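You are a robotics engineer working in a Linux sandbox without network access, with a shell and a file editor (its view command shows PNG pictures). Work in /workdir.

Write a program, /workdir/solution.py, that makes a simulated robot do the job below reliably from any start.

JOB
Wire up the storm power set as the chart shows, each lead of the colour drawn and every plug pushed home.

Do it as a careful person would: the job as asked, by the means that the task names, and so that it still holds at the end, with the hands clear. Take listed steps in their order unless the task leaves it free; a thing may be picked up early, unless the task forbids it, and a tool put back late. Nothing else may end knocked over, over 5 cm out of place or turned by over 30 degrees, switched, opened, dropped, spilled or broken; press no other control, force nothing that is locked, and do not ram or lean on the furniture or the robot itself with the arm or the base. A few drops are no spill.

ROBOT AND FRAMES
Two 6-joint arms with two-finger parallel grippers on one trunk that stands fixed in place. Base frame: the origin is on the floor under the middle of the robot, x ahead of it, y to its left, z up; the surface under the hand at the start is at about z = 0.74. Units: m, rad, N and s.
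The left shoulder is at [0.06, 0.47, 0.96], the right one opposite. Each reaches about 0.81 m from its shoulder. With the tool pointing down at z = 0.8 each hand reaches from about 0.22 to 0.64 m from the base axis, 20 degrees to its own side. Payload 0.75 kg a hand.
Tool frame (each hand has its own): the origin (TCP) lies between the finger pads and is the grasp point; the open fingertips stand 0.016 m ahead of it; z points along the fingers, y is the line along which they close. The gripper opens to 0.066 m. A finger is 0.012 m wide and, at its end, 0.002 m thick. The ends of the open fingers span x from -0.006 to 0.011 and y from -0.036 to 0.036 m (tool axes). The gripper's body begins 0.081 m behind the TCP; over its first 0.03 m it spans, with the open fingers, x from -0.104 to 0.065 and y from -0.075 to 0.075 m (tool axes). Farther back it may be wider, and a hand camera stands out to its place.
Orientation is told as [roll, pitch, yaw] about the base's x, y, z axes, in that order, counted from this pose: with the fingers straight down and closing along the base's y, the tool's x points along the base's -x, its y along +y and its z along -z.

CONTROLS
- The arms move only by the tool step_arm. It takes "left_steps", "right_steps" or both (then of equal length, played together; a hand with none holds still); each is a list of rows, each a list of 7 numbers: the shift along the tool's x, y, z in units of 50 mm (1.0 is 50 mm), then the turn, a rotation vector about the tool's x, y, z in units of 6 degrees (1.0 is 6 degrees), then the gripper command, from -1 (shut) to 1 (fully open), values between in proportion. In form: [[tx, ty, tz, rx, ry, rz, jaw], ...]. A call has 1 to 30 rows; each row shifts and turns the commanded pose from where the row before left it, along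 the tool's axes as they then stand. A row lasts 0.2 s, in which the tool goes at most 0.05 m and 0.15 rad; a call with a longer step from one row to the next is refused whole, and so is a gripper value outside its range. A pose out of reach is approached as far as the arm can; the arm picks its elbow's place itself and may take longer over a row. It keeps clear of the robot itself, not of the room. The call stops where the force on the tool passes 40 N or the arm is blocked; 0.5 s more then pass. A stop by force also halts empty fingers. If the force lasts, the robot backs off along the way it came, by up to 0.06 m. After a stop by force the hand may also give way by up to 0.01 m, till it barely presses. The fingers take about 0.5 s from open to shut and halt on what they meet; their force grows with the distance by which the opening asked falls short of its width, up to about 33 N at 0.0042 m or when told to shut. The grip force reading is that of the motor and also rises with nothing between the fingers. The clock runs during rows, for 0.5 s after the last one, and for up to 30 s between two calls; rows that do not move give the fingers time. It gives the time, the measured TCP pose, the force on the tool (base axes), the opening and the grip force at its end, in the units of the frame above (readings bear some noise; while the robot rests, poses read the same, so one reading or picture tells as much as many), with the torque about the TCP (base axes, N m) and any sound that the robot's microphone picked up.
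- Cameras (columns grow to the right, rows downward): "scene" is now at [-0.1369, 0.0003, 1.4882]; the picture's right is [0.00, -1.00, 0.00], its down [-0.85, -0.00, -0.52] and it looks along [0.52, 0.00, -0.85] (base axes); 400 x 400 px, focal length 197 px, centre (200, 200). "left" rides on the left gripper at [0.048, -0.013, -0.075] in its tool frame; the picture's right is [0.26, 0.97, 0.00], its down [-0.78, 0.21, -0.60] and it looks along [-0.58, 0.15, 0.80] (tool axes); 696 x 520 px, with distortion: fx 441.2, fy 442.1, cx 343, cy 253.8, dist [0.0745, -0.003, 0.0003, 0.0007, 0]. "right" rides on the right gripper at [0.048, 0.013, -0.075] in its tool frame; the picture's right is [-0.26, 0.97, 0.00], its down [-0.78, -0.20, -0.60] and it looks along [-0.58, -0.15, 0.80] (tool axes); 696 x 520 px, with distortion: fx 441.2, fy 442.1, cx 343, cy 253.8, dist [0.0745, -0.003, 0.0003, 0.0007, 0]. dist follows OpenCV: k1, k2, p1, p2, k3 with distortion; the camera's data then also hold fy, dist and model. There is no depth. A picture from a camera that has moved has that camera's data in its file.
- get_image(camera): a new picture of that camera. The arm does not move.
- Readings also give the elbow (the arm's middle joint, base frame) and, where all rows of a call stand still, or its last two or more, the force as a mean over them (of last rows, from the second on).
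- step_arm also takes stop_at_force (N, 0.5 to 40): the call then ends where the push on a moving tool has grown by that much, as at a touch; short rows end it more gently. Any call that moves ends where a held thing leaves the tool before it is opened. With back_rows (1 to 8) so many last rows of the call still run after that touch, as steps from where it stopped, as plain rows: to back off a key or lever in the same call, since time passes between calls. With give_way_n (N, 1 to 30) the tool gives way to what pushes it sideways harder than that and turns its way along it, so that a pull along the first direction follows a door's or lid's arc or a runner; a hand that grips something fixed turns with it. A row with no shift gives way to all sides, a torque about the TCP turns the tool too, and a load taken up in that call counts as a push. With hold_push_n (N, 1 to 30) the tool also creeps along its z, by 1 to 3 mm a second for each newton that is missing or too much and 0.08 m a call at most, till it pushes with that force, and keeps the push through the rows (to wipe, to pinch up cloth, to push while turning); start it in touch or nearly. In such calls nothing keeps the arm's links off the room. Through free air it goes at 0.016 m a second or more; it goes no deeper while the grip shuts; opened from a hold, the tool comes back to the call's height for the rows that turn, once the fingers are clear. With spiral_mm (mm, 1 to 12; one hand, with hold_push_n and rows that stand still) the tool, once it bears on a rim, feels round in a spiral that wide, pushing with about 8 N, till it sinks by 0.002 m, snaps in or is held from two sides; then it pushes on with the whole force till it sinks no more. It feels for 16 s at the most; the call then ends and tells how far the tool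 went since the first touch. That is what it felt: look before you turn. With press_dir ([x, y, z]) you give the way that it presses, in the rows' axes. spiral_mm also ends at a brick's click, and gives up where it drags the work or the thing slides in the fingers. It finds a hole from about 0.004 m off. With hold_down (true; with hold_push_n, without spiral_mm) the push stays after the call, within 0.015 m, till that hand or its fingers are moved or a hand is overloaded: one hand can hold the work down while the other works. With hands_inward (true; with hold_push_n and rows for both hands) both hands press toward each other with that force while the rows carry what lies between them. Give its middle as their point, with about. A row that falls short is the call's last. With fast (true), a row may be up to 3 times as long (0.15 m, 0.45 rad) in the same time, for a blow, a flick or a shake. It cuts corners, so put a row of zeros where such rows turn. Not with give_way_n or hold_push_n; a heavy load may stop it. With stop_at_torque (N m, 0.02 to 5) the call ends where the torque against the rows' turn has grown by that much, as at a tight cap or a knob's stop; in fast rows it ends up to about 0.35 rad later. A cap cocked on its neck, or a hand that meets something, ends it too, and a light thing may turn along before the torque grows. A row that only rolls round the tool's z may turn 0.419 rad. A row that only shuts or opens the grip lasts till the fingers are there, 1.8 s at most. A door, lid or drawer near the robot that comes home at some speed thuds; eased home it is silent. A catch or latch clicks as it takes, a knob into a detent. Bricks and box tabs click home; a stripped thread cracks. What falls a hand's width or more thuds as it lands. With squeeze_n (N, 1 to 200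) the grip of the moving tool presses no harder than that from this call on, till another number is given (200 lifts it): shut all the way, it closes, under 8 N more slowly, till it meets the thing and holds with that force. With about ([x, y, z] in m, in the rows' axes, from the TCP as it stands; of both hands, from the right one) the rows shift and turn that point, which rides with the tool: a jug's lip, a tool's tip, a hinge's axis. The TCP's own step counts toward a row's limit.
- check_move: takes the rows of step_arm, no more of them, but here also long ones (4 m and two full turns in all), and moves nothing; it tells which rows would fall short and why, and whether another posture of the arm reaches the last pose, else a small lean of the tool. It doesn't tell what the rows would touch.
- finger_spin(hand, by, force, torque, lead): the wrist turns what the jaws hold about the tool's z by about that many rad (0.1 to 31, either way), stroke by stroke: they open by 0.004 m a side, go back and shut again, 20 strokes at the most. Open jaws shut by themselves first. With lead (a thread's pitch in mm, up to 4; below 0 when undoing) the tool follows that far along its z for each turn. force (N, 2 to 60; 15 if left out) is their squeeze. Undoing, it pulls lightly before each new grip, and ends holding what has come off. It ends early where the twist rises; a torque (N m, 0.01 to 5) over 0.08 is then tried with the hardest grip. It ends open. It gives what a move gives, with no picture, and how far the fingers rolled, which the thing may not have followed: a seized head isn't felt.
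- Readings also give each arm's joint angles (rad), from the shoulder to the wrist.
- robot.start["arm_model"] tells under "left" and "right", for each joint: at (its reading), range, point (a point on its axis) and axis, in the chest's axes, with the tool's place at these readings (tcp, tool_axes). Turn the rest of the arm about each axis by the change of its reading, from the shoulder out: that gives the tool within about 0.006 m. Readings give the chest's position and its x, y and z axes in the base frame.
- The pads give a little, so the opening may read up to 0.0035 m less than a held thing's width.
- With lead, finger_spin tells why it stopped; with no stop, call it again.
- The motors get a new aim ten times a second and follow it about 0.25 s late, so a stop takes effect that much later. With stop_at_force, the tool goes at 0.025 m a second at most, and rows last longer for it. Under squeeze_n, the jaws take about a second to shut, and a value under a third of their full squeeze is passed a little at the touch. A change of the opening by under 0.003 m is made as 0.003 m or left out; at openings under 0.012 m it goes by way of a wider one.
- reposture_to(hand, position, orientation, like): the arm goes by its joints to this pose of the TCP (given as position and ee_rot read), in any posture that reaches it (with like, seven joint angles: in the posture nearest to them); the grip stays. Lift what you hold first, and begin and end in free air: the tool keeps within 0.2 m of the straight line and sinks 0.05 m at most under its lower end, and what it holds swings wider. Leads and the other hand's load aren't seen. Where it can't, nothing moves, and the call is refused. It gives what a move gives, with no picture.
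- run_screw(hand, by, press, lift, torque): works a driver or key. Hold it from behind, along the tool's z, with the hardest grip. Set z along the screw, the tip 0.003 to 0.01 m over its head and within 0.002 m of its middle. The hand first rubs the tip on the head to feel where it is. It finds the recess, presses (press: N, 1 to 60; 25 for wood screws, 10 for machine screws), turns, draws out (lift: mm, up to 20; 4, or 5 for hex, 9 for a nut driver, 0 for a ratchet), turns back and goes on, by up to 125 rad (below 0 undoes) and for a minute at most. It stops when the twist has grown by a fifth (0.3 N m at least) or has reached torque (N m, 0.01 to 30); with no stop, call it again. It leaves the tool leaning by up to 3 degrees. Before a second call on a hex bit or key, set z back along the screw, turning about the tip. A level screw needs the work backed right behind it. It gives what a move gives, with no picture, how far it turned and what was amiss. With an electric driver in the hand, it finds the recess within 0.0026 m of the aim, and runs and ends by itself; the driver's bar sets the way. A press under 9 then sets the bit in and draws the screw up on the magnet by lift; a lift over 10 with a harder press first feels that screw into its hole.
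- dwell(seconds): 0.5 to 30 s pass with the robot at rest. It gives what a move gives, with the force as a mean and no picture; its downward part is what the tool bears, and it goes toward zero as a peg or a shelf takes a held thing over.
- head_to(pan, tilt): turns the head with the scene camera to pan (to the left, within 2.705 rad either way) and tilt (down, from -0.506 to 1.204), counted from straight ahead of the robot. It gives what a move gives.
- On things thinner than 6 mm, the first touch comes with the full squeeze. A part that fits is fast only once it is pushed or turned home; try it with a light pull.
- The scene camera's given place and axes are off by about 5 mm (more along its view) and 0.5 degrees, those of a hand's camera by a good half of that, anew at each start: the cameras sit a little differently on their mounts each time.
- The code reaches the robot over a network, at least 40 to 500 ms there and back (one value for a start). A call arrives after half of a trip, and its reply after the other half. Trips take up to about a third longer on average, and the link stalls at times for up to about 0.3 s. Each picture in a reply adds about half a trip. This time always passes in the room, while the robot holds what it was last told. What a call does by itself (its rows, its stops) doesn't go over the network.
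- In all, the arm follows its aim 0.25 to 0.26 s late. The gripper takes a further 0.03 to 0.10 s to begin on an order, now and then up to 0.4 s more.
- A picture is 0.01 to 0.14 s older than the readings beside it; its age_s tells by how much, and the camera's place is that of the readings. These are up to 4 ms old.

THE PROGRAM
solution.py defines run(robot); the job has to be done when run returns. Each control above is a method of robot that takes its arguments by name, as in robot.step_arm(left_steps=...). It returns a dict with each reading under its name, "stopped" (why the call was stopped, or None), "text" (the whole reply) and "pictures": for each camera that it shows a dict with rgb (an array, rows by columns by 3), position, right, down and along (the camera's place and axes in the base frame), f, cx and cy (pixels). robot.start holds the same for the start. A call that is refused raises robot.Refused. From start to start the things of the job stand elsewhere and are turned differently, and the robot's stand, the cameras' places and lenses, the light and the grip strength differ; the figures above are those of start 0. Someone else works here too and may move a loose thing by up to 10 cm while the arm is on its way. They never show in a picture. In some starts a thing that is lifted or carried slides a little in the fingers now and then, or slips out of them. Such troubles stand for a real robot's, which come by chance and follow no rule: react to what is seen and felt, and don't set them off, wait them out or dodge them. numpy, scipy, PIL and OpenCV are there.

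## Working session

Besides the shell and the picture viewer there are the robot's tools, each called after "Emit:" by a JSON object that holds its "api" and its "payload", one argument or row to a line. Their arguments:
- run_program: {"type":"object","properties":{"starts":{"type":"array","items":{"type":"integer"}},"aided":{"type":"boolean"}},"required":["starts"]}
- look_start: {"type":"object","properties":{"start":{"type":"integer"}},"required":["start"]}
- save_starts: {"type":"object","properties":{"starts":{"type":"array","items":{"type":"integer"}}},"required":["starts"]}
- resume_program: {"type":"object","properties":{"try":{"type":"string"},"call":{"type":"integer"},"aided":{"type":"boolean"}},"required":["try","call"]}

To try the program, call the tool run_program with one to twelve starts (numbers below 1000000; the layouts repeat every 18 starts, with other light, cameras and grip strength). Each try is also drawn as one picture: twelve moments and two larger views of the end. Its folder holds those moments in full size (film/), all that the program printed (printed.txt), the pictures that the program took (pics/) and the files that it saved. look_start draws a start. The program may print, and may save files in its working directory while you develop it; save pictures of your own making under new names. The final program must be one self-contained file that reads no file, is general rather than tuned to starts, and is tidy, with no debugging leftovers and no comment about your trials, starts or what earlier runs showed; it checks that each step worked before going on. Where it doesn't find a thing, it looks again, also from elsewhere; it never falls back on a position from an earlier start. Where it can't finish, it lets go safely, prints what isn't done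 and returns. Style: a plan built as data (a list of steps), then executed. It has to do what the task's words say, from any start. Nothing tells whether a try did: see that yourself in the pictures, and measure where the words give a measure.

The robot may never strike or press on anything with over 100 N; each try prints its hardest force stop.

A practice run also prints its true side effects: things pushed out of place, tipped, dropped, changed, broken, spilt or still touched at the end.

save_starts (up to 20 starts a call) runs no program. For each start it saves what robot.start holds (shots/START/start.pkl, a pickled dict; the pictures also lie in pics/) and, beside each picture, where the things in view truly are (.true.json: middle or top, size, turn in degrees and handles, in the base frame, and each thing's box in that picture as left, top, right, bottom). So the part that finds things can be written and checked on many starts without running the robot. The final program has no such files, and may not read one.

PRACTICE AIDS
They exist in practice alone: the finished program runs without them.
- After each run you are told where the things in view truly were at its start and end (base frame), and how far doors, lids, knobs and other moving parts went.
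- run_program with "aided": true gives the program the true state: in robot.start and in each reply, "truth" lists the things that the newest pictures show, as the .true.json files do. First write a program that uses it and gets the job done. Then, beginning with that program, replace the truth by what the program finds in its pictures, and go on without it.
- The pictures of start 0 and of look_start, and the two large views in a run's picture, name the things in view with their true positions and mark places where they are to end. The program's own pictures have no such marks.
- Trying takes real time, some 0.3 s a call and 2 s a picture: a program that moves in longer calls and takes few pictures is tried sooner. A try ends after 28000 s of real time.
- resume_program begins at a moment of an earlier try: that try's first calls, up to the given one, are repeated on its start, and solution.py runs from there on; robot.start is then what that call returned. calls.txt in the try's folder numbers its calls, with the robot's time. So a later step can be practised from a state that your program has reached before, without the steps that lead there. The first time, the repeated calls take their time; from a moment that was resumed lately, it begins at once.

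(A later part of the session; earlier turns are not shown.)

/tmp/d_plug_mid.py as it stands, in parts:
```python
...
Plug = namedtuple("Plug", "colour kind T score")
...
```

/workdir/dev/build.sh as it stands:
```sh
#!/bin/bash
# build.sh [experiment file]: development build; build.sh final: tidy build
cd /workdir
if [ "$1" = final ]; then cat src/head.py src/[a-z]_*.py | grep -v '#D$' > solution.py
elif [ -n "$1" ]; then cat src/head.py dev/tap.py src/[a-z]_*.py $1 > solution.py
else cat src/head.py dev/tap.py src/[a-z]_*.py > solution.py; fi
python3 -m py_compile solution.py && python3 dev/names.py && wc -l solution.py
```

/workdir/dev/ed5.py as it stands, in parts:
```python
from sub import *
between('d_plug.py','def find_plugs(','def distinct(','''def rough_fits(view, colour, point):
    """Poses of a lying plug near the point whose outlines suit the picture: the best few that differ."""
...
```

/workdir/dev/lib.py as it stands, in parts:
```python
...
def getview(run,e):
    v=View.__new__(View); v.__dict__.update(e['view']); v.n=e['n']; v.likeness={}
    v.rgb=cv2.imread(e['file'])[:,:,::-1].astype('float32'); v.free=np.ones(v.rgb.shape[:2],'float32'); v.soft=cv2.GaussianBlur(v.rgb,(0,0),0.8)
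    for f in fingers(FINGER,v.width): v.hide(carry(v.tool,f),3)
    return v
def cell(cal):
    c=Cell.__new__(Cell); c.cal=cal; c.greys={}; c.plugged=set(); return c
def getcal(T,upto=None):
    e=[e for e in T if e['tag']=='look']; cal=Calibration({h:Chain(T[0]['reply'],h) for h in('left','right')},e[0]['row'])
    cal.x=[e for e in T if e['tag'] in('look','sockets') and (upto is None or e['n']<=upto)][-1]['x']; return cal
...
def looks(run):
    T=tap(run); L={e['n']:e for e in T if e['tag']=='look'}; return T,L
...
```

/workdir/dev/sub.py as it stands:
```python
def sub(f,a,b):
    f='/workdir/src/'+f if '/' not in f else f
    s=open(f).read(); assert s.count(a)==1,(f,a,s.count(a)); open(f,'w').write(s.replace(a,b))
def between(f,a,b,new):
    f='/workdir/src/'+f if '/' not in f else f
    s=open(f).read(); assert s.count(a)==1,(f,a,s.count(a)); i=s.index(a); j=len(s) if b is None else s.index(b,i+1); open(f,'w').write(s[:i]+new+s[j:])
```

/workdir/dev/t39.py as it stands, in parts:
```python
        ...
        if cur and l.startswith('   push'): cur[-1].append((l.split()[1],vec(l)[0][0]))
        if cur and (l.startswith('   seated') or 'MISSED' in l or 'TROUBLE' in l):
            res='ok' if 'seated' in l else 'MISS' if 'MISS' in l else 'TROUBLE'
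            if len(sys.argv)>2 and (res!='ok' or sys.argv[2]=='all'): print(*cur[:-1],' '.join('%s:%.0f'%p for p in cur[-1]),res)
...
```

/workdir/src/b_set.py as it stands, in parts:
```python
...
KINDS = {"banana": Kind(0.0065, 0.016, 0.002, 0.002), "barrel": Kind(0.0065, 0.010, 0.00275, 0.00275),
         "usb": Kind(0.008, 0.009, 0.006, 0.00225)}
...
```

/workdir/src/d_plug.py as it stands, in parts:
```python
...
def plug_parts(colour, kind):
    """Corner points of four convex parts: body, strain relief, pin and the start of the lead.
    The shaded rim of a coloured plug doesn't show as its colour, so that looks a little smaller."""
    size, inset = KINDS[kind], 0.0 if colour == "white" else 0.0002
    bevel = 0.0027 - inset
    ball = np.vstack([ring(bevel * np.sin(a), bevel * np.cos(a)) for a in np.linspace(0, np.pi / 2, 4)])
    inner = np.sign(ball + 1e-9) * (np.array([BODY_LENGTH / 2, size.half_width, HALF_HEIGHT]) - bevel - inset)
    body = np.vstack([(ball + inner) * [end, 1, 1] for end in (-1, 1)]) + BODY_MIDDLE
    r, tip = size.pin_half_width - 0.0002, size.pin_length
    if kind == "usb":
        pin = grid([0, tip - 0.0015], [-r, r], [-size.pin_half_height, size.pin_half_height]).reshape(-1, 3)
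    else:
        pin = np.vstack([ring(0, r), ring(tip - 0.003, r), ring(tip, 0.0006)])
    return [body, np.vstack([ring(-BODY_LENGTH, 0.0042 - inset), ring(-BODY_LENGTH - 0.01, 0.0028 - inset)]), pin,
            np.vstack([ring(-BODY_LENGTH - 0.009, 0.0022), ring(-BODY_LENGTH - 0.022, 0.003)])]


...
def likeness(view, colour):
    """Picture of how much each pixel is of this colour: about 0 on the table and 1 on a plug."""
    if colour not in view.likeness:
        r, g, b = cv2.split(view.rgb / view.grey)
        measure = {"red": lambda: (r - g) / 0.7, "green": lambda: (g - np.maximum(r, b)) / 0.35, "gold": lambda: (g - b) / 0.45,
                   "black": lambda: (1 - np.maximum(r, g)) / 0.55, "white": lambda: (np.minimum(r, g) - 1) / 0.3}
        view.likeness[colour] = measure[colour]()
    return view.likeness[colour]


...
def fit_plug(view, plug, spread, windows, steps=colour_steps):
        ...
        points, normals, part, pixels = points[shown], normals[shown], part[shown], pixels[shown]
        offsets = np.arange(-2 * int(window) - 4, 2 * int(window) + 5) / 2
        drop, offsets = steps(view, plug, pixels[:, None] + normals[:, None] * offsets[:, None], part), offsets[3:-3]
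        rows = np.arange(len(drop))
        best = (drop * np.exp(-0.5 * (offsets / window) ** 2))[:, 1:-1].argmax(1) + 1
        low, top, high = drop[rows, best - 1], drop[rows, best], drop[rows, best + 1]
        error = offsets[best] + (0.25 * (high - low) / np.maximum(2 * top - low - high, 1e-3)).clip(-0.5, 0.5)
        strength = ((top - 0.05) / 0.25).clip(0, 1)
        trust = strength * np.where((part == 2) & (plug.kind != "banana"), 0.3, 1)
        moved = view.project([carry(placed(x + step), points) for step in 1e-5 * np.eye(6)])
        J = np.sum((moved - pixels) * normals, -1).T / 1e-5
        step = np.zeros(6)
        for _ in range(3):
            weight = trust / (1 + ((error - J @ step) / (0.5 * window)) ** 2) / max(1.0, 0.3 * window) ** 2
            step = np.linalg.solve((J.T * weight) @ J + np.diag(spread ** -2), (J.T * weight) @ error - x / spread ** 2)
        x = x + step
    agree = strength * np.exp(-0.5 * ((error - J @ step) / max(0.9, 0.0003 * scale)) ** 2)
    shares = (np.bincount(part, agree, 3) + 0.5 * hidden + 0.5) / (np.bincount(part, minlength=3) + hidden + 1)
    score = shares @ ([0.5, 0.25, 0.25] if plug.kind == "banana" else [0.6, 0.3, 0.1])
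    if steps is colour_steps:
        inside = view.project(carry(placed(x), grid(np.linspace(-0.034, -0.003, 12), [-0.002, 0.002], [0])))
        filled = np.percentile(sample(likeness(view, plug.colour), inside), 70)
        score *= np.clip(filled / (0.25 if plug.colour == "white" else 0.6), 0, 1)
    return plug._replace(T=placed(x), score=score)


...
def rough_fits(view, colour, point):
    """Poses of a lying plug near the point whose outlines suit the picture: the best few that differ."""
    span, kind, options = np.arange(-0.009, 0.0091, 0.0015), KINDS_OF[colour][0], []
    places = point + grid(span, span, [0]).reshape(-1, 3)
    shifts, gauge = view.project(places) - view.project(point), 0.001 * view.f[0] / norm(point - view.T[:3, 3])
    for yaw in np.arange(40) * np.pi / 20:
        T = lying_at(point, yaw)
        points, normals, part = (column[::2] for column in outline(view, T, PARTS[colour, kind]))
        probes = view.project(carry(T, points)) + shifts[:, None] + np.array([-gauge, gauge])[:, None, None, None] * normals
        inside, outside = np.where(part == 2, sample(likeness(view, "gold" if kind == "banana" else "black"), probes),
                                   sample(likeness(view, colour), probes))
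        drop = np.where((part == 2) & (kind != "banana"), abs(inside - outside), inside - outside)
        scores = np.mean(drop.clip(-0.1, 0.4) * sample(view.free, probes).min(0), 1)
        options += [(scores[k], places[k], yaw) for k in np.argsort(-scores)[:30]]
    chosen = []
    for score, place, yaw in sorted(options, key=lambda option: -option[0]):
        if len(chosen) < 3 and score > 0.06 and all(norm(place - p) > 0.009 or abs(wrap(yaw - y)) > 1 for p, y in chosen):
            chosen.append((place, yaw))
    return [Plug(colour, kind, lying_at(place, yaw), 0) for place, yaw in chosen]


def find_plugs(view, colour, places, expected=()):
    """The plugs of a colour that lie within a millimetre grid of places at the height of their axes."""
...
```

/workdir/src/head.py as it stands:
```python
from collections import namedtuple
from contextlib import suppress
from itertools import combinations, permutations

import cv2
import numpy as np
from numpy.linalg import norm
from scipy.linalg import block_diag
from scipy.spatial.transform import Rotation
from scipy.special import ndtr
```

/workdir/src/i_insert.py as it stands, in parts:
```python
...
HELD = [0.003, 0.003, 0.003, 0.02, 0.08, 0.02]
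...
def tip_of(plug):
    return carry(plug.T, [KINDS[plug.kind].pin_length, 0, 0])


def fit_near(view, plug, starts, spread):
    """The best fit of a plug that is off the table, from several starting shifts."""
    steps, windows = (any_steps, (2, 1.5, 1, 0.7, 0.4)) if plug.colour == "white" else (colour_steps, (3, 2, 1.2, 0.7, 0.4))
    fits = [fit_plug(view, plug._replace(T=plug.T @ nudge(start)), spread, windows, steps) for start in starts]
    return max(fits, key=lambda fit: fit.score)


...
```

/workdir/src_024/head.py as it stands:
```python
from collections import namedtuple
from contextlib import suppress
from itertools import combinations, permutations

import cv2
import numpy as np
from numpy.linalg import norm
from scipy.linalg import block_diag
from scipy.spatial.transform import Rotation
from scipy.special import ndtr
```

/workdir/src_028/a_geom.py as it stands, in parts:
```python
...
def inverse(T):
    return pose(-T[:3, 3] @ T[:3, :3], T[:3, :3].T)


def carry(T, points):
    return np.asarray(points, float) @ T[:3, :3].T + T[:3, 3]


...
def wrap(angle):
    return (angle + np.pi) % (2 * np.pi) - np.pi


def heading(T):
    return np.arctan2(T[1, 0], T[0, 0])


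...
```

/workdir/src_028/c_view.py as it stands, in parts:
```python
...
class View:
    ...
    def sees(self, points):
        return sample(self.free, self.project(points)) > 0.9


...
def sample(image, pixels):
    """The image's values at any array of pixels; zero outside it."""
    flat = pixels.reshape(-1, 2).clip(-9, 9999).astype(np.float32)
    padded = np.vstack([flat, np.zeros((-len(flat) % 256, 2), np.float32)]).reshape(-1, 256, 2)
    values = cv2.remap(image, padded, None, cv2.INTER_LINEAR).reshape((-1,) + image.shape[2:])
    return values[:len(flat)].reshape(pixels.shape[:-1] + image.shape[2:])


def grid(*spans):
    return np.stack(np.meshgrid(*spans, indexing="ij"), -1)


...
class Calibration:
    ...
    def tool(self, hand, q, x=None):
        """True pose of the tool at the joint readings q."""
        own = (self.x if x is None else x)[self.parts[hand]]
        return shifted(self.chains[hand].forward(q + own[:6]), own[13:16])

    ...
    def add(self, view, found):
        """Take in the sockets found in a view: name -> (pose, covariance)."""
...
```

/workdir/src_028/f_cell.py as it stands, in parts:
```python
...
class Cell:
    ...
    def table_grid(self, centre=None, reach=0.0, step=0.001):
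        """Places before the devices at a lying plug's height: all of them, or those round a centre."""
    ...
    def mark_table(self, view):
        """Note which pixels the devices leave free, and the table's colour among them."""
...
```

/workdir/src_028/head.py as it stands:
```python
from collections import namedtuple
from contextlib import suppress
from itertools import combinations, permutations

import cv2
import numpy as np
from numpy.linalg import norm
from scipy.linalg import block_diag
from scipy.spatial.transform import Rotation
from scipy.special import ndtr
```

View /workdir/v/a.png

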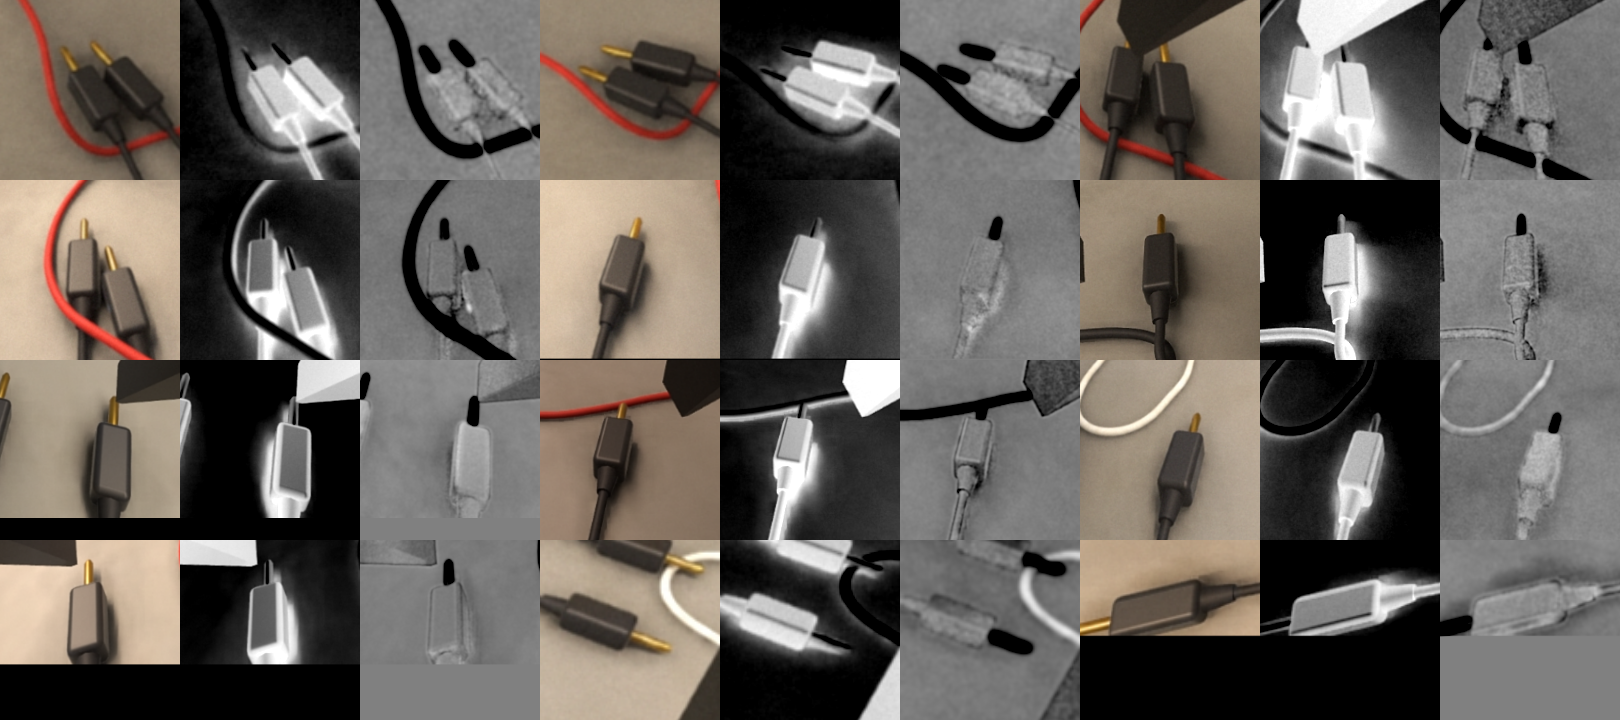

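```bash
cd /workdir/dev; cat > t64.py <<'E'
# black only, cached views; variants by env V
import lib
from lib import *
from multiprocessing import Pool
def collect(run):
    T,L=looks(run); out=[]; calls={e['n']:e for e in T if e['tag']=='call'}; k=0
    for e in T:
        if e['tag']!='found' or e['colour']!='black': continue
        cal=getcal(T,e['n']); v=getview(run,L[e['n']])
        al=[t for t in calls[e['n']]['reply']['truth'] if t['name']=='black plug' and t['centre'][2]<0.765]
        tr=[t for t in al if norm(t['centre']-v.T[:3,3])<0.33 and v.sees(np.array(t['centre'])+grid([-.015,.015],[-.015,.015],[0])).all()]
        if tr: out.append((run,L[e['n']],cal,al,tr))
    return out
def job(a):
    run,e,cal,al,tr=a; c=cell(cal); v=getview(run,e); g=v.grey; c.mark_table(v); v.grey=g
    F=find_plugs(v,'black',c.table_grid(np.mean([t['centre'] for t in tr],0),0.08)); out=[]; used=set()
    for t in al:
        d=[norm((carry(p.T,[-0.011,0,0])-t['centre'])[:2]) for p in F]
        if d and min(d)<0.014:
            p=F[int(np.argmin(d))]; used.add(int(np.argmin(d))); dy=np.degrees(wrap(2*(heading(p.T)-np.radians(t['yaw']+90))))/2
            if any(t is u for u in tr): out.append((run[9:],e['n'],p.score,dy))
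        elif any(t is u for u in tr): out.append((run[9:],e['n'],0,0))
    return out,[(run[9:],e['n'],round(p.score,2)) for k,p in enumerate(F) if k not in used]
if __name__=='__main__':
    if not os.path.exists('/tmp/blk.pkl'): pickle.dump(sum((collect(os.path.basename(f)) for f in sorted(glob.glob('/workdir/runs/02[48]_start*'))),[]),open('/tmp/blk.pkl','wb'))
    J=pickle.load(open('/tmp/blk.pkl','rb'))
    with Pool(2) as P: R=P.map(job,J,2)
    A=sum((r[0] for r in R),[]); s=np.array([a[2] for a in A]); dy=np.array([a[3] for a in A if a[2]])
    print(len(A),'missed',[a[:2] for a in A if not a[2]]); print('score',np.percentile(s[s>0],[5,25,50]),'|dy|',np.percentile(abs(dy),[50,90,97,100])); print('false',sum((r[1] for r in R),[]))
E
time python3 t64.py; cat > ed6.py <<'E'
from sub import *
sub('d_plug.py','''    score = shares @ ([0.5, 0.25, 0.25] if plug.kind == "banana" else [0.6, 0.3, 0.1])
''','''    score = np.max(np.array([[0.5, 0.25, 0.25], [0.4, 0.1, 0.5]] if plug.kind == "banana" else [[0.6, 0.3, 0.1]]) @ shares)
''')
sub('d_plug.py','''        scores = np.mean(drop.clip(-0.1, 0.4) * sample(view.free, probes).min(0), 1)
''','''        weights = np.where(part == 2, 2.5 if kind == "banana" else 0.7, 1)
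        scores = np.average(drop.clip(-0.1, 0.4) * sample(view.free, probes).min(0), 1, weights)
''')
sub('d_plug.py','''np.where((part == 2) & (plug.kind != "banana"), 0.3, 1)''','''np.where(part == 2, 2 if plug.kind == "banana" else 0.3, 1)''')
E
python3 ed6.py; python3 t64.py
```

```text
142 missed [('8', 871), ('8', 871), ('8', 873), ('8', 877), ('8', 933), ('8', 947)]
score [0.68 0.79 0.86] |dy| [0.53 0.98 1.36 3.34]
false [('0', 752, np.float64(0.65)), ('0', 812, np.float64(0.6)), ('8', 69, np.float64(0.62)), ('8', 891, np.float64(0.92)), ('8', 905, np.float64(0.9)), ('8', 919, np.float64(0.92)), ('8', 935, np.float64(0.9)), ('8', 967, np.float64(0.92)), ('6', 345, np.float64(0.91)), ('6', 375, np.float64(0.9)), ('6', 405, np.float64(0.91)), ('6', 435, np.float64(0.91))]
142 missed [('8', 873), ('8', 933), ('8', 947), ('8', 953)]
score [0.71 0.82 0.87] |dy| [0.55 1.16 2.77 4.6 ]
false [('3', 42, np.float64(0.58)), ('3', 396, np.float64(0.68)), ('8', 891, np.float64(0.93)), ('8', 905, np.float64(0.92)), ('8', 919, np.float64(0.92)), ('8', 935, np.float64(0.92)), ('8', 967, np.float64(0.93)), ('10', 321, np.float64(0.64)), ('6', 345, np.float64(0.91)), ('6', 375, np.float64(0.9)), ('6', 405, np.float64(0.91)), ('6', 435, np.float64(0.9))]
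real	1m25.445s
user	2m31.044s
sys	0m3.126s
```

```bash
cd /workdir/dev; sed -i 's/round(p.score,2))/round(float(p.score),2))/' t64.py; python3 - <<'E'
from sub import *
sub('d_plug.py','''np.where(part == 2, 2 if plug.kind == "banana" else 0.3, 1)''','''np.where((part == 2) & (plug.kind != "banana"), 0.3, 1)''')
E
python3 t64.py; cp ../src/d_plug.py /tmp/d_plug_a.py; python3 - <<'E'
from sub import *
sub('d_plug.py','''"black": lambda: (1 - np.maximum(r, g)) / 0.55''','''"black": lambda: -np.log(0.05 + 0.95 * np.maximum(r, g)) / 0.7''')
E
python3 t64.py
```

```text
142 missed [('8', 871), ('8', 873), ('8', 933), ('8', 947), ('8', 953)]
score [0.71 0.82 0.87] |dy| [0.54 1.07 1.99 4.64]
false [('0', 812, 0.66), ('3', 396, 0.64), ('8', 891, 0.93), ('8', 905, 0.92), ('8', 919, 0.92), ('8', 935, 0.92), ('8', 967, 0.93), ('6', 345, 0.91), ('6', 375, 0.9), ('6', 405, 0.91), ('6', 435, 0.91)]
142 missed [('8', 873)]
score [0.73 0.84 0.88] |dy| [0.55 1.26 2.47 5.75]
false [('10', 698, 0.57), ('3', 396, 0.69), ('3', 457, 0.67), ('8', 891, 0.93), ('8', 905, 0.93), ('8', 919, 0.93), ('8', 935, 0.83), ('8', 967, 0.82), ('10', 37, 0.56), ('6', 345, 0.91), ('6', 375, 0.9), ('6', 395, 0.55), ('6', 405, 0.92), ('6', 435, 0.91)]
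```

```bash
cd /workdir/dev; cat > t65.py <<'E'
from lib import *
D={}
for f in sorted(glob.glob('/workdir/runs/028_start*'))+sorted(glob.glob('/workdir/runs/024_start*')):
    run=os.path.basename(f); T,L=looks(run); k=0
    for e in T:
        if e['tag']=='held':
            old=Plug(*e['held']); k+=1
            if old.colour=='white' or k%(2 if old.colour=='black' else 5): continue
            v=getview(run,L[e['n']]); v.free[:]=1; g=Plug(*e['guess']); g=g._replace(T=v.tool@g.T)
            fit=fit_near(v,g,grid([-0.002, 0.002], [0], [-0.002, 0, 0.002], [0], [0], [0]).reshape(-1, 6),HELD)
            d=carry(inverse(v.tool@old.T),tip_of(fit))-[KINDS[old.kind].pin_length,0,0]
            D.setdefault(old.colour,[]).append(np.r_[d*1e3,old.score,fit.score])
for c,A in D.items(): A=np.array(A); print(c,len(A),A.mean(0),A.std(0),np.abs(A[:,:3]).max(0),np.percentile(A[:,3:],10,axis=0))
E
python3 t65.py
```

```text
black 113 [ 0.45  0.   -0.29  0.72  0.78] [0.75 0.13 0.39 0.05 0.06] [6.05 0.57 2.47] [0.65 0.7 ]
red 87 [ 0.02 -0.    0.    0.78  0.78] [0.12 0.   0.03 0.06 0.06] [1.14 0.02 0.24] [0.71 0.71]
green 8 [ 0.   -0.01 -0.    0.77  0.77] [0.05 0.01 0.01 0.05 0.05] [0.1  0.02 0.01] [0.71 0.71]
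```

```bash
cd /workdir/dev; python3 - <<'E'
from sub import *
sub('d_plug.py','''0.0 if colour == "white" else 0.0002''','''{"white": 0.0, "black": 0.0003}.get(colour, 0.0002)''')
E
sed -i "s/print(c,len(A),A.mean(0),A.std(0)/print(c,len(A),np.median(A,0),np.percentile(abs(A-np.median(A,0)),80,axis=0)/" t65.py; python3 t65.py
```

```text
black 113 [-0.41  0.    0.3   0.74  0.78] [0.35 0.08 0.21 0.06 0.06] [2.47 0.46 1.41] [0.65 0.71]
red 87 [0.   0.   0.   0.79 0.79] [0.   0.   0.   0.07 0.07] [1.14 0.02 0.24] [0.71 0.71]
green 8 [-0.01 -0.   -0.    0.79  0.79] [0.05 0.01 0.01 0.07 0.06] [0.1  0.02 0.01] [0.71 0.71]
```

```bash
cd /workdir/dev; sed -i 's/"black": 0.0003}/"black": 0.00025}/' ../src/d_plug.py; python3 t65.py; sed -i "s/l.startswith('   seated')/l.startswith('   in ')/; s/'ok' if 'seated' in l/'ok' if l.startswith('   in ')/" t39.py; cd ..; dev/build.sh
```

```text
black 113 [0.08 0.01 0.   0.74 0.79] [0.41 0.09 0.2  0.06 0.06] [6.2  0.56 3.22] [0.65 0.7 ]
red 87 [0.   0.   0.   0.79 0.79] [0.   0.   0.   0.07 0.07] [1.14 0.02 0.24] [0.71 0.71]
green 8 [-0.01 -0.   -0.    0.79  0.79] [0.05 0.01 0.01 0.07 0.06] [0.1  0.02 0.01] [0.71 0.71]
1739 solution.py
```

Emit:
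{"api": "run_program", "payload": {
  "starts": [108,109,110,111,112,113,114,115,116,117,118,119],
  "aided": true
}}

```text
start 108: the program ran to its end; ended at 1106 s after 584 calls; force stops 0; side effects: none; picture: runs/029_start108/film.png
truly, at the start (base frame, m): red lead middle [0.294, 0.379, 0.742]; red plug middle [0.364, 0.258, 0.746], turned -160.0 degrees; red plug middle [0.319, 0.241, 0.746], turned -160.0 degrees; green lead middle [0.433, -0.106, 0.746]; green plug middle [0.434, 0.009, 0.746], turned -13.0 degrees; black lead middle [0.476, 0.289, 0.742]; black plug middle [0.473, 0.145, 0.746], turned 159.0 degrees; black plug middle [0.428, 0.163, 0.746], turned 159.0 degrees; red lead middle [0.52, -0.404, 0.742]; red plug middle [0.479, -0.284, 0.746], turned 30.0 degrees; red plug middle [0.521, -0.26, 0.746], turned 30.0 degrees; white lead middle [0.4, -0.034, 0.742]; white plug middle [0.463, -0.133, 0.746], turned -159.0 degrees; white plug middle [0.418, -0.15, 0.746], turned -159.0 degrees; black lead middle [0.352, -0.366, 0.742]; black plug middle [0.303, -0.234, 0.746], turned 11.0 degrees
truly, at the end (base frame, m): red lead middle [0.425, 0.253, 0.755]; red plug middle [0.534, 0.1, 0.78], turned -90.0 degrees; green lead middle [0.298, 0.004, 0.748]; green plug middle [0.353, -0.161, 0.746], turned 31.0 degrees; green plug middle [0.416, 0.079, 0.746], turned 76.0 degrees; black lead middle [0.493, 0.265, 0.767]; black plug middle [0.534, 0.06, 0.78], turned -91.0 degrees; red lead middle [0.428, -0.209, 0.759]; red plug middle [0.534, -0.365, 0.78], turned -90.0 degrees; white lead middle [0.435, 0.137, 0.76]; black lead middle [0.352, -0.361, 0.742]
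Step connect failed: 
Step connect failed: 
Step review failed: 
Step connect failed: 
Step connect failed: 
Step review failed: 
Step connect failed: 
Step connect failed: 
Step review failed: 
Step connect failed: 
Step connect failed: 
Step review failed: 
Step connect failed: 
Step connect failed: 
Step review failed: 
Not done: no plug is home in FAN, BAT-, fan, battery -.

start 109: the program ran to its end; ended at 1109 s after 584 calls; force stops 0; side effects: none; picture: runs/029_start109/film.png
truly, at the start (base frame, m): red lead middle [0.257, 0.387, 0.742]; red plug middle [0.326, 0.264, 0.746], turned -161.0 degrees; red plug middle [0.28, 0.249, 0.746], turned -161.0 degrees; green lead middle [0.297, -0.097, 0.742]; green plug middle [0.288, 0.02, 0.746], turned -7.0 degrees; green plug middle [0.336, 0.014, 0.746], turned -7.0 degrees; black lead middle [0.393, 0.376, 0.742]; red lead middle [0.398, -0.321, 0.742]; red plug middle [0.391, -0.182, 0.746], turned -7.0 degrees; red plug middle [0.438, -0.187, 0.746], turned -7.0 degrees; white lead middle [0.454, 0.128, 0.742]; white plug middle [0.444, 0.009, 0.746], turned 158.0 degrees; white plug middle [0.399, 0.027, 0.746], turned 158.0 degrees; black lead middle [0.239, -0.284, 0.742]; black plug middle [0.241, -0.143, 0.746], turned -11.0 degrees; black plug middle [0.288, -0.152, 0.746], turned -11.0 degrees
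truly, at the end (base frame, m): red lead middle [0.373, 0.248, 0.759]; red plug middle [0.484, 0.405, 0.78], turned -90.0 degrees; red plug middle [0.484, 0.1, 0.78], turned -90.0 degrees; green lead middle [0.377, -0.12, 0.76]; green plug middle [0.481, -0.02, 0.78], turned -90.0 degrees; black lead middle [0.377, 0.215, 0.764]; black plug middle [0.484, 0.365, 0.78], turned -90.0 degrees; black plug middle [0.484, 0.06, 0.78], turned -90.0 degrees; red lead middle [0.376, -0.22, 0.757]; red plug middle [0.484, -0.06, 0.78], turned -90.0 degrees; white lead middle [0.449, 0.172, 0.755]; white plug middle [0.479, 0.215, 0.781], turned -90.0 degrees; white plug middle [0.471, 0.151, 0.748], turned -14.0 degrees; black lead middle [0.373, -0.253, 0.758]; black plug middle [0.484, -0.1, 0.78], turned -90.0 degrees; wiring chart middle [0.724, -0.111, 0.918], turned -75.0 degrees
Step connect failed: 
Step review failed: 
Step connect failed: 
Step review failed: 
Step connect failed: 
Step review failed: 
Step connect failed: 
Step review failed: 
Step stand_clear failed: 
Not done: no plug is home in LAMP.

start 110: the program ran to its end; ended at 779 s after 413 calls; force stops 0; side effects: none; picture: runs/029_start110/film.png
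truly, at the start (base frame, m): red lead middle [0.328, 0.359, 0.743]; red plug middle [0.356, 0.221, 0.746], turned -176.0 degrees; green lead middle [0.319, -0.009, 0.742]; green plug middle [0.331, 0.107, 0.746], turned -18.0 degrees; green plug middle [0.377, 0.093, 0.746], turned -18.0 degrees; black lead middle [0.37, 0.348, 0.743]; black plug middle [0.448, 0.243, 0.746], turned -166.0 degrees; black plug middle [0.414, 0.207, 0.746], turned -152.0 degrees; red lead middle [0.491, -0.241, 0.742]; red plug middle [0.441, -0.111, 0.746], turned 11.0 degrees; red plug middle [0.488, -0.101, 0.746], turned 11.0 degrees; white lead middle [0.511, 0.125, 0.742]; white plug middle [0.493, 0.006, 0.746], turned 142.0 degrees; white plug middle [0.455, 0.036, 0.746], turned 142.0 degrees; black lead middle [0.328, -0.282, 0.742]; black plug middle [0.336, -0.142, 0.746], turned -13.0 degrees
truly, at the end (base frame, m): red lead middle [0.429, 0.31, 0.758]; red plug middle [0.534, 0.455, 0.78], turned -90.0 degrees; green lead middle [0.427, -0.069, 0.761]; black lead middle [0.482, 0.303, 0.767]; black plug middle [0.534, 0.415, 0.78], turned -90.0 degrees; red lead middle [0.464, -0.174, 0.761]; white lead middle [0.463, 0.173, 0.765]; black lead middle [0.423, -0.204, 0.759]
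All twelve plugs are home.

start 111: the program ran to its end; ended at 1009 s after 468 calls; force stops 0; side effects: none; picture: runs/029_start111/film.png
truly, at the start (base frame, m): red lead middle [0.242, 0.313, 0.742]; red plug middle [0.297, 0.185, 0.746], turned -167.0 degrees; red plug middle [0.25, 0.174, 0.746], turned -167.0 degrees; green lead middle [0.286, -0.044, 0.742]; green plug middle [0.24, 0.064, 0.746], turned 11.0 degrees; black lead middle [0.331, 0.303, 0.742]; black plug middle [0.39, 0.175, 0.746], turned -165.0 degrees; black plug middle [0.343, 0.163, 0.746], turned -165.0 degrees; red lead middle [0.461, -0.455, 0.742]; red plug middle [0.418, -0.335, 0.746], turned 29.0 degrees; red plug middle [0.46, -0.312, 0.746], turned 29.0 degrees; white lead middle [0.404, -0.037, 0.742]; white plug middle [0.449, -0.146, 0.746], turned -169.0 degrees; white plug middle [0.402, -0.154, 0.746], turned -169.0 degrees; black lead middle [0.328, -0.44, 0.742]; black plug middle [0.289, -0.306, 0.746], turned 6.0 degrees
truly, at the end (base frame, m): red lead middle [0.375, 0.206, 0.759]; red plug middle [0.484, 0.355, 0.78], turned -90.0 degrees; green lead middle [0.377, -0.168, 0.761]; black lead middle [0.382, 0.189, 0.76]; black plug middle [0.484, 0.315, 0.78], turned -90.0 degrees; red lead middle [0.407, -0.304, 0.762]; white lead middle [0.412, 0.076, 0.768]; black lead middle [0.373, -0.307, 0.762]
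All twelve plugs are home.

start 112: the program ran to its end; ended at 1103 s after 686 calls; force stops 0; side effects: none; picture: runs/029_start112/film.png
truly, at the start (base frame, m): red lead middle [0.31, 0.305, 0.742]; red plug middle [0.336, 0.167, 0.746], turned -179.0 degrees; red plug middle [0.288, 0.167, 0.746], turned -179.0 degrees; green lead middle [0.367, -0.073, 0.742]; green plug middle [0.334, 0.039, 0.746], turned 5.0 degrees; green plug middle [0.382, 0.043, 0.746], turned 5.0 degrees; black lead middle [0.485, 0.255, 0.742]; black plug middle [0.497, 0.116, 0.746], turned 175.0 degrees; black plug middle [0.449, 0.12, 0.746], turned 175.0 degrees; red lead middle [0.438, -0.387, 0.742]; red plug middle [0.405, -0.251, 0.746], turned 4.0 degrees; red plug middle [0.453, -0.248, 0.746], turned 4.0 degrees; white lead middle [0.429, -0.01, 0.742]; white plug middle [0.459, -0.121, 0.746], turned -173.0 degrees; white plug middle [0.411, -0.127, 0.746], turned -173.0 degrees; black lead middle [0.309, -0.407, 0.742]
truly, at the end (base frame, m): red lead middle [0.423, 0.203, 0.759]; red plug middle [0.533, 0.355, 0.78], turned -90.0 degrees; green lead middle [0.472, -0.162, 0.805]; green plug middle [0.531, -0.07, 0.78], turned -89.0 degrees; green plug middle [0.53, -0.265, 0.779], turned -91.0 degrees; black lead middle [0.46, 0.18, 0.763]; black plug middle [0.534, 0.315, 0.78], turned -90.0 degrees; black plug middle [0.533, 0.01, 0.78], turned -90.0 degrees; red lead middle [0.465, -0.303, 0.759]; red plug middle [0.533, -0.11, 0.78], turned -90.0 degrees; white lead middle [0.458, 0.077, 0.768]; black lead middle [0.448, -0.299, 0.759]; black plug middle [0.534, -0.15, 0.78], turned -90.0 degrees; wiring chart middle [0.763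, -0.112, 0.918], turned -88.0 degrees
Step review failed: 
Step review failed: 
Step review failed: 
Step review failed: 
Step stand_clear failed: 
All twelve plugs are home.

start 113: the program ran to its end; ended at 710 s after 404 calls; force stops 0; side effects: none; picture: runs/029_start113/film.png
truly, at the start (base frame, m): red lead middle [0.241, 0.261, 0.742]; green lead middle [0.309, -0.08, 0.742]; green plug middle [0.321, 0.036, 0.746], turned 6.0 degrees; black lead middle [0.387, 0.335, 0.742]; black plug middle [0.457, 0.214, 0.746], turned -160.0 degrees; black plug middle [0.412, 0.197, 0.746], turned -160.0 degrees; red lead middle [0.451, -0.356, 0.743]; red plug middle [0.41, -0.227, 0.746], turned 13.0 degrees; red plug middle [0.457, -0.216, 0.746], turned 13.0 degrees; white lead middle [0.449, 0.095, 0.742]; white plug middle [0.43, -0.023, 0.746], turned 154.0 degrees; white plug middle [0.387, -0.002, 0.746], turned 154.0 degrees; black lead middle [0.4, -0.331, 0.742]; black plug middle [0.298, -0.234, 0.746], turned 36.0 degrees; black plug middle [0.337, -0.205, 0.746], turned 36.0 degrees
truly, at the end (base frame, m): red lead middle [0.374, 0.202, 0.758]; red plug middle [0.484, 0.355, 0.78], turned -90.0 degrees; green lead middle [0.377, -0.171, 0.761]; black lead middle [0.373, 0.163, 0.758]; black plug middle [0.484, 0.315, 0.78], turned -90.0 degrees; red lead middle [0.417, -0.28, 0.759]; white lead middle [0.38, 0.057, 0.756]; black lead middle [0.427, -0.315, 0.761]
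All twelve plugs are home.

start 114: the program ran to its end; ended at 863 s after 465 calls; force stops 1, the hardest at 40 N; side effects: none; picture: runs/029_start114/film.png
truly, at the start (base frame, m): red lead middle [0.252, 0.21, 0.743]; green lead middle [0.303, -0.244, 0.758]; green plug middle [0.372, -0.155, 0.746], turned -3.0 degrees; black lead middle [0.306, 0.139, 0.742]; black plug middle [0.395, 0.03, 0.746], turned -150.0 degrees; black plug middle [0.353, 0.007, 0.746], turned -151.0 degrees; red lead middle [0.437, -0.495, 0.742]; red plug middle [0.367, -0.38, 0.746], turned 33.0 degrees; red plug middle [0.408, -0.355, 0.746], turned 33.0 degrees; white lead middle [0.438, -0.145, 0.742]; white plug middle [0.428, -0.261, 0.746], turned 163.0 degrees; black lead middle [0.267, -0.452, 0.742]; wiring chart middle [0.771, -0.169, 0.918], turned -87.0 degrees
truly, at the end (base frame, m): red lead middle [0.395, 0.103, 0.763]; red plug middle [0.484, 0.255, 0.78], turned -90.0 degrees; green lead middle [0.384, -0.255, 0.772]; black lead middle [0.375, 0.062, 0.761]; black plug middle [0.484, 0.215, 0.78], turned -90.0 degrees; red lead middle [0.389, -0.393, 0.76]; red plug middle [0.483, -0.515, 0.78], turned -90.0 degrees; white lead middle [0.399, -0.029, 0.77]; black lead middle [0.373, -0.408, 0.759]; black plug middle [0.484, -0.555, 0.78], turned -90.0 degrees
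All twelve plugs are home.

start 115: the program ran to its end; ended at 897 s after 431 calls; force stops 1, the hardest at 40 N; side effects: none; picture: runs/029_start115/film.png
truly, at the start (base frame, m): red lead middle [0.351, 0.31, 0.742]; red plug middle [0.363, 0.17, 0.746], turned 175.0 degrees; red plug middle [0.315, 0.174, 0.746], turned 175.0 degrees; green lead middle [0.287, -0.149, 0.742]; green plug middle [0.348, -0.05, 0.746], turned -20.0 degrees; black lead middle [0.479, 0.287, 0.742]; black plug middle [0.469, 0.147, 0.746], turned 166.0 degrees; black plug middle [0.422, 0.159, 0.746], turned 166.0 degrees; red lead middle [0.476, -0.31, 0.742]; red plug middle [0.436, -0.181, 0.746], turned 17.0 degrees; red plug middle [0.482, -0.167, 0.746], turned 17.0 degrees; white lead middle [0.509, 0.03, 0.742]; white plug middle [0.496, -0.09, 0.746], turned 149.0 degrees; white plug middle [0.455, -0.064, 0.746], turned 149.0 degrees; black lead middle [0.36, -0.38, 0.742]; black plug middle [0.339, -0.241, 0.746], turned -1.0 degrees
truly, at the end (base frame, m): red lead middle [0.424, 0.253, 0.758]; red plug middle [0.534, 0.405, 0.78], turned -90.0 degrees; green lead middle [0.428, -0.117, 0.76]; black lead middle [0.464, 0.226, 0.759]; black plug middle [0.534, 0.365, 0.78], turned -90.0 degrees; red lead middle [0.489, -0.264, 0.776]; white lead middle [0.456, 0.123, 0.767]; black lead middle [0.422, -0.252, 0.759]
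All twelve plugs are home.

start 116: the program ran to its end; ended at 1101 s after 595 calls; force stops 0; side effects: none; picture: runs/029_start116/film.png
truly, at the start (base frame, m): red lead middle [0.363, 0.342, 0.742]; green lead middle [0.316, 0.024, 0.742]; black lead middle [0.446, 0.295, 0.742]; black plug middle [0.433, 0.155, 0.746], turned 157.0 degrees; black plug middle [0.388, 0.173, 0.746], turned 157.0 degrees; red lead middle [0.336, -0.36, 0.743]; red plug middle [0.397, -0.231, 0.746], turned -32.0 degrees; red plug middle [0.433, -0.263, 0.746], turned -31.0 degrees; white lead middle [0.407, 0.031, 0.742]; white plug middle [0.438, -0.082, 0.746], turned -176.0 degrees; white plug middle [0.39, -0.085, 0.746], turned -177.0 degrees; black lead middle [0.289, -0.42, 0.743]; black plug middle [0.281, -0.283, 0.746], turned -6.0 degrees; black plug middle [0.329, -0.283, 0.747], turned -9.0 degrees; wiring chart middle [0.735, -0.083, 0.918], turned -97.0 degrees
truly, at the end (base frame, m): red lead middle [0.402, 0.197, 0.77]; red plug middle [0.484, 0.05, 0.78], turned 151.0 degrees; red plug middle [0.484, 0.355, 0.78], turned 47.0 degrees; green lead middle [0.385, -0.171, 0.757]; black lead middle [0.409, 0.179, 0.776]; black plug middle [0.457, 0.3, 0.746], turned -15.0 degrees; black plug middle [0.483, 0.01, 0.78], turned -90.0 degrees; red lead middle [0.375, -0.268, 0.759]; white lead middle [0.427, 0.073, 0.767]; white plug middle [0.481, 0.165, 0.78], turned -90.0 degrees; white plug middle [0.48, -0.03, 0.78], turned -92.0 degrees; black lead middle [0.376, -0.341, 0.754]; black plug middle [0.314, -0.151, 0.746], turned 6.0 degrees; wiring chart middle [0.735, -0.083, 0.918], turned -97.0 degrees
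Step connect failed: 
Step review failed: 
Step connect failed: 
Step review failed: 
Step connect failed: 
Step review failed: 
Step connect failed: 
Step review failed: 
Step connect failed: 
Step review failed: 
Step stand_clear failed: 
Not done: no plug is home in BAT-.

start 117: the program ran to its end; ended at 1102 s after 641 calls; force stops 0; side effects: none; picture: runs/029_start117/film.png
truly, at the start (base frame, m): red lead middle [0.316, 0.347, 0.742]; red plug middle [0.361, 0.215, 0.746], turned -171.0 degrees; red plug middle [0.313, 0.207, 0.746], turned -171.0 degrees; green lead middle [0.334, -0.123, 0.755]; green plug middle [0.291, -0.02, 0.746], turned -10.0 degrees; green plug middle [0.338, -0.028, 0.746], turned -10.0 degrees; black lead middle [0.487, 0.382, 0.742]; black plug middle [0.48, 0.239, 0.746], turned 156.0 degrees; black plug middle [0.436, 0.258, 0.746], turned 156.0 degrees; red lead middle [0.511, -0.393, 0.742]; red plug middle [0.52, -0.253, 0.746], turned 6.0 degrees; white lead middle [0.504, -0.023, 0.742]; white plug middle [0.502, -0.14, 0.746], turned 168.0 degrees; white plug middle [0.455, -0.129, 0.746], turned 168.0 degrees; black lead middle [0.315, -0.323, 0.742]; black plug middle [0.315, -0.182, 0.746], turned -10.0 degrees
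truly, at the end (base frame, m): red lead middle [0.427, 0.256, 0.756]; red plug middle [0.533, 0.1, 0.78], turned -90.0 degrees; green lead middle [0.339, -0.121, 0.754]; black lead middle [0.452, 0.254, 0.76]; red lead middle [0.458, -0.225, 0.76]; red plug middle [0.534, -0.06, 0.78], turned -89.0 degrees; white lead middle [0.477, 0.102, 0.773]; white plug middle [0.53, 0.02, 0.781], turned -90.0 degrees; black lead middle [0.422, -0.254, 0.758]; black plug middle [0.534, -0.1, 0.78], turned -89.0 degrees; wiring chart middle [0.832, -0.075, 0.918], turned -88.0 degrees
Step connect failed: 
Step review failed: 
Step connect failed: 
Step review failed: 
Step connect failed: 
Step review failed: 
Step connect failed: 
Step review failed: 
Step connect failed: 
Step review failed: 
Step stand_clear failed: 
Not done: no plug is home in FAN, fan.

start 118: the program ran to its end; ended at 1011 s after 608 calls; force stops 0; side effects: none; picture: runs/029_start118/film.png
truly, at the start (base frame, m): red lead middle [0.321, 0.278, 0.743]; red plug middle [0.295, 0.143, 0.746], turned 168.0 degrees; red plug middle [0.253, 0.155, 0.746], turned 159.0 degrees; green lead middle [0.325, -0.072, 0.742]; green plug middle [0.266, 0.029, 0.746], turned 19.0 degrees; green plug middle [0.311, 0.045, 0.746], turned 19.0 degrees; black lead middle [0.373, 0.226, 0.743]; black plug middle [0.414, 0.094, 0.746], turned -173.0 degrees; black plug middle [0.368, 0.085, 0.747], turned -175.0 degrees; red lead middle [0.361, -0.386, 0.743]; red plug middle [0.406, -0.254, 0.746], turned -26.0 degrees; red plug middle [0.449, -0.276, 0.746], turned -28.0 degrees; white lead middle [0.366, 0.021, 0.743]; white plug middle [0.388, -0.095, 0.746], turned 179.0 degrees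; white plug middle [0.339, -0.093, 0.747], turned 179.0 degrees; black lead middle [0.28, -0.498, 0.743]
truly, at the end (base frame, m): red lead middle [0.385, 0.169, 0.755]; red plug middle [0.484, 0.305, 0.78], turned -90.0 degrees; green lead middle [0.378, -0.215, 0.766]; black lead middle [0.421, 0.154, 0.772]; black plug middle [0.484, 0.265, 0.78], turned -90.0 degrees; red lead middle [0.377, -0.323, 0.757]; white lead middle [0.377, 0.017, 0.762]; black lead middle [0.383, -0.335, 0.758]; black plug middle [0.482, -0.505, 0.78], turned -90.0 degrees
All twelve plugs are home.

start 119: the program ran to its end; ended at 894 s after 541 calls; force stops 0; side effects: none; picture: runs/029_start119/film.png
truly, at the start (base frame, m): red lead middle [0.268, 0.325, 0.74]; green lead middle [0.307, -0.137, 0.742]; green plug middle [0.358, -0.031, 0.746], turned -14.0 degrees; black lead middle [0.468, 0.363, 0.742]; black plug middle [0.45, 0.221, 0.746], turned 153.0 degrees; black plug middle [0.407, 0.243, 0.746], turned 153.0 degrees; red lead middle [0.478, -0.36, 0.742]; red plug middle [0.4, -0.244, 0.746], turned 24.0 degrees; red plug middle [0.443, -0.224, 0.746], turned 24.0 degrees; white lead middle [0.412, 0.01, 0.742]; white plug middle [0.497, -0.07, 0.746], turned -145.0 degrees; white plug middle [0.458, -0.098, 0.746], turned -145.0 degrees; black lead middle [0.338, -0.367, 0.742]; black plug middle [0.305, -0.231, 0.746], turned 4.0 degrees; black plug middle [0.353, -0.228, 0.746], turned 4.0 degrees
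truly, at the end (base frame, m): red lead middle [0.447, 0.253, 0.759]; red plug middle [0.534, 0.405, 0.78], turned -90.0 degrees; green lead middle [0.427, -0.122, 0.761]; black lead middle [0.424, 0.213, 0.756]; black plug middle [0.534, 0.365, 0.78], turned -90.0 degrees; red lead middle [0.449, -0.251, 0.762]; white lead middle [0.451, 0.125, 0.766]; black lead middle [0.422, -0.259, 0.761]
All twelve plugs are home.
```

```bash
cd /workdir; cat > dev/sm.py <<'E'
# compact story of each start
import sys,glob,re
AB={"isn't where":'gone','close on':'nogrip','slipped':'slip',"doesn't go":'NOGO','stopped':'STOP','no grasp':'NOGRASP','keep its':'restless','reach':'REACH','clear way':'NOWAY','no place':'NOPLACE','in sight':'UNSEEN'}
for f in sorted(glob.glob(f'/workdir/runs/{sys.argv[1]}_start*/log.txt')):
    st=f.split('start')[1].split('/')[0]; o=[]; pend=''
    if len(sys.argv)>2 and st not in sys.argv[2:]: continue
    for l in open(f):
        if not l.startswith('['): continue
        n=l[1:l.index(']')]; l=l[l.index(']')+2:].strip(); w=None
        if l.startswith('##### connect'): pend='\n  %s@%d'%(l.split("'")[3],float(l.split()[-1]))
        elif l.startswith('##### review'): pend='\n  REVIEW@%d'%float(l.split()[-1])
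        elif l.startswith('search'): w='s'
        elif l.startswith('lay down'): w='lay'
        elif l.startswith('in '): w='[%s]'%l[3:]
        elif l.startswith('MISSED'): w='miss'+n
        elif l.startswith('HEARD'): w=l[6:].upper()+n
        elif l.startswith('EMPTY'): w=l
        elif l.startswith('===== again'): w='again(%s)'%l[12:].split(' 0')[0]+n
        elif l.startswith('TROUBLE') or l.startswith('FAILED') and 'Traceback' not in l: w=next((v for k,v in AB.items() if k in l),l)+n
        elif l.startswith('END'): w='\n  '+l
        if w: o.append(pend+' '+w); pend=''
    print('==',st,re.sub(r'( s)+ ',lambda m:' s%d '%(len(m.group(0))//2),''.join(o)))
E
python3 dev/sm.py 029; grep -h "Error" runs/029_start*/log.txt | sort | uniq -c
```

```text
== 108 
  SUN-@137 [solar -] gone74 s1 [SUN-]
  SUN+@268 [solar +] [SUN+]
  LAMP@364 lay miss216 miss234 miss252 miss270 miss288 miss305 miss322 miss340 NOGO341 lay gone352 miss380 miss390 miss399 miss408 miss425 miss434 miss443 [lamp] s3 [LAMP]
  BAT+@899 [battery +] [BAT+]
  FAN@1013 gone549 gone551 s1 nogrip564 lay
  REVIEW@1106 
  END ['FAN', 'BAT-', 'fan', 'battery -'] 1106.3
== 109 
  SUN-@142 [solar -] gone72 s1 [SUN-]
  SUN+@268 nogrip115 [solar +] [SUN+]
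  LAMP@393 miss196 miss205 miss214 [LAMP] POP243 miss260 miss276 [lamp]
  BAT+@601 [battery +] lay [BAT+]
  BAT-@725 [battery -] [BAT-]
  FAN@823 [fan] gone454 s1 [FAN]
  REVIEW@941 EMPTY LAMP again(lamp)499 POP517 miss527 miss537 miss557 miss567 [lamp]
  LAMP@1092 s
  REVIEW@1108 
  END ['LAMP'] 1108.7
== 110 
  SUN-@125 [solar -] [SUN-]
  SUN+@230 [solar +] [SUN+]
  LAMP@325 miss176 [LAMP] [lamp]
  BAT+@441 [battery +] [BAT+]
  BAT-@539 [battery -] [BAT-]
  FAN@638 [fan] [FAN]
  REVIEW@774 
  END [] 778.5
== 111 
  SUN-@138 [solar -] [SUN-]
  SUN+@255 [solar +] REACH134 [SUN+]
  LAMP@383 [LAMP] lay [lamp]
  BAT+@538 lay [battery +] [BAT+]
  FAN@696 miss337 [fan] gone352 s1 [FAN]
  BAT-@840 miss407 [battery -] [BAT-]
  REVIEW@1004 
  END [] 1008.3
== 112 
  SUN-@122 [solar -] gone75 s1 [SUN-]
  SUN+@243 [solar +] [SUN+]
  LAMP@324 [LAMP] lay miss230 miss240 [lamp]
  BAT+@481 [battery +] [BAT+]
  FAN@571 [fan] [FAN]
  BAT-@664 miss405 miss423 miss441 REACH444 lay POP446 gone454 [battery -] s1 miss514 [BAT-]
  REVIEW@896 EMPTY battery +
  BAT+@922 s1 miss583 miss603 miss623 miss640 REACH643 lay [battery +]
  REVIEW@1103 
  END [] 1103.3
== 113 
  BAT+@124 [battery +] [BAT+]
  BAT-@216 [battery -] [BAT-]
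  FAN@307 [fan] gone182 s1 [FAN]
  LAMP@411 [LAMP] [lamp]
  SUN-@505 [solar -] [SUN-]
  SUN+@593 [solar +] [SUN+]
  REVIEW@707 
  END [] 710.4
== 114 
  SUN-@129 [solar -] [SUN-]
  SUN+@238 STOP113 [solar +] [SUN+]
  LAMP@363 [LAMP] miss235 slip237 s1 [lamp]
  BAT+@530 [battery +] gone302 s1 [BAT+]
  BAT-@639 [battery -] [BAT-]
  FAN@737 [fan] [FAN]
  REVIEW@858 
  END [] 863.1
== 115 
  SUN-@148 [solar -] gone73 [SUN-]
  SUN+@272 [solar +] [SUN+]
  LAMP@371 miss183 [LAMP] miss226 [lamp]
  BAT+@541 [battery +] [BAT+]
  FAN@648 [fan] [FAN]
  BAT-@754 [battery -] [BAT-]
  REVIEW@892 
  END [] 896.8
== 116 
  SUN-@119 [solar -] [SUN-]
  LAMP@237 [LAMP] [lamp]
  BAT+@341 [battery +] [BAT+]
  FAN@430 nogrip219 [fan] gone251 s3 miss280 [FAN]
  SUN+@588 miss325 miss343 miss360 miss369 miss386 miss403 miss412 miss428 NOGO429 lay POP431 gone439 [solar +] s1 [SUN+]
  BAT-@898 nogrip514 gone518 nogrip528 s1 lay nogrip559 [battery -]
  REVIEW@1101 
  END ['BAT-'] 1101.2
== 117 
  SUN-@135 [solar -] [SUN-]
  SUN+@234 miss124 STOP130 lay [solar +] [SUN+]
  LAMP@370 miss228 miss245 miss262 miss279 miss288 miss296 miss304 miss312 NOGO313 lay lay miss367 [lamp] gone386 s2 lay nogrip420 s1 nogrip434 s1 nogrip448 s6 nogrip474 s6 [LAMP]
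  BAT+@919 [battery +] [BAT+]
  BAT-@1014 [battery -] [BAT-]
  REVIEW@1101 
  END ['FAN', 'fan'] 1101.5
== 118 
  SUN-@115 [solar -] [SUN-]
  SUN+@207 miss130 [solar +] [SUN+]
  BAT+@321 [battery +] [BAT+]
  FAN@401 [fan] [FAN]
  LAMP@493 nogrip300 lay lay [lamp] [LAMP]
  BAT-@684 miss433 miss453 miss471 miss490 miss508 REACH511 [battery -] s3 THUD558 STOP558 s3 [BAT-]
  REVIEW@1007 
  END [] 1010.7
== 119 
  SUN-@123 [solar -] [SUN-]
  SUN+@227 nogrip107 [solar +] [SUN+]
  LAMP@336 [LAMP] [lamp]
  BAT+@420 [battery +] miss288 miss306 miss324 miss336 miss349 miss358 miss367 miss376 NOGO377 lay s1 [BAT+]
  FAN@687 [fan] [FAN]
  BAT-@777 [battery -] [BAT-]
  REVIEW@891 
  END [] 894.4
```

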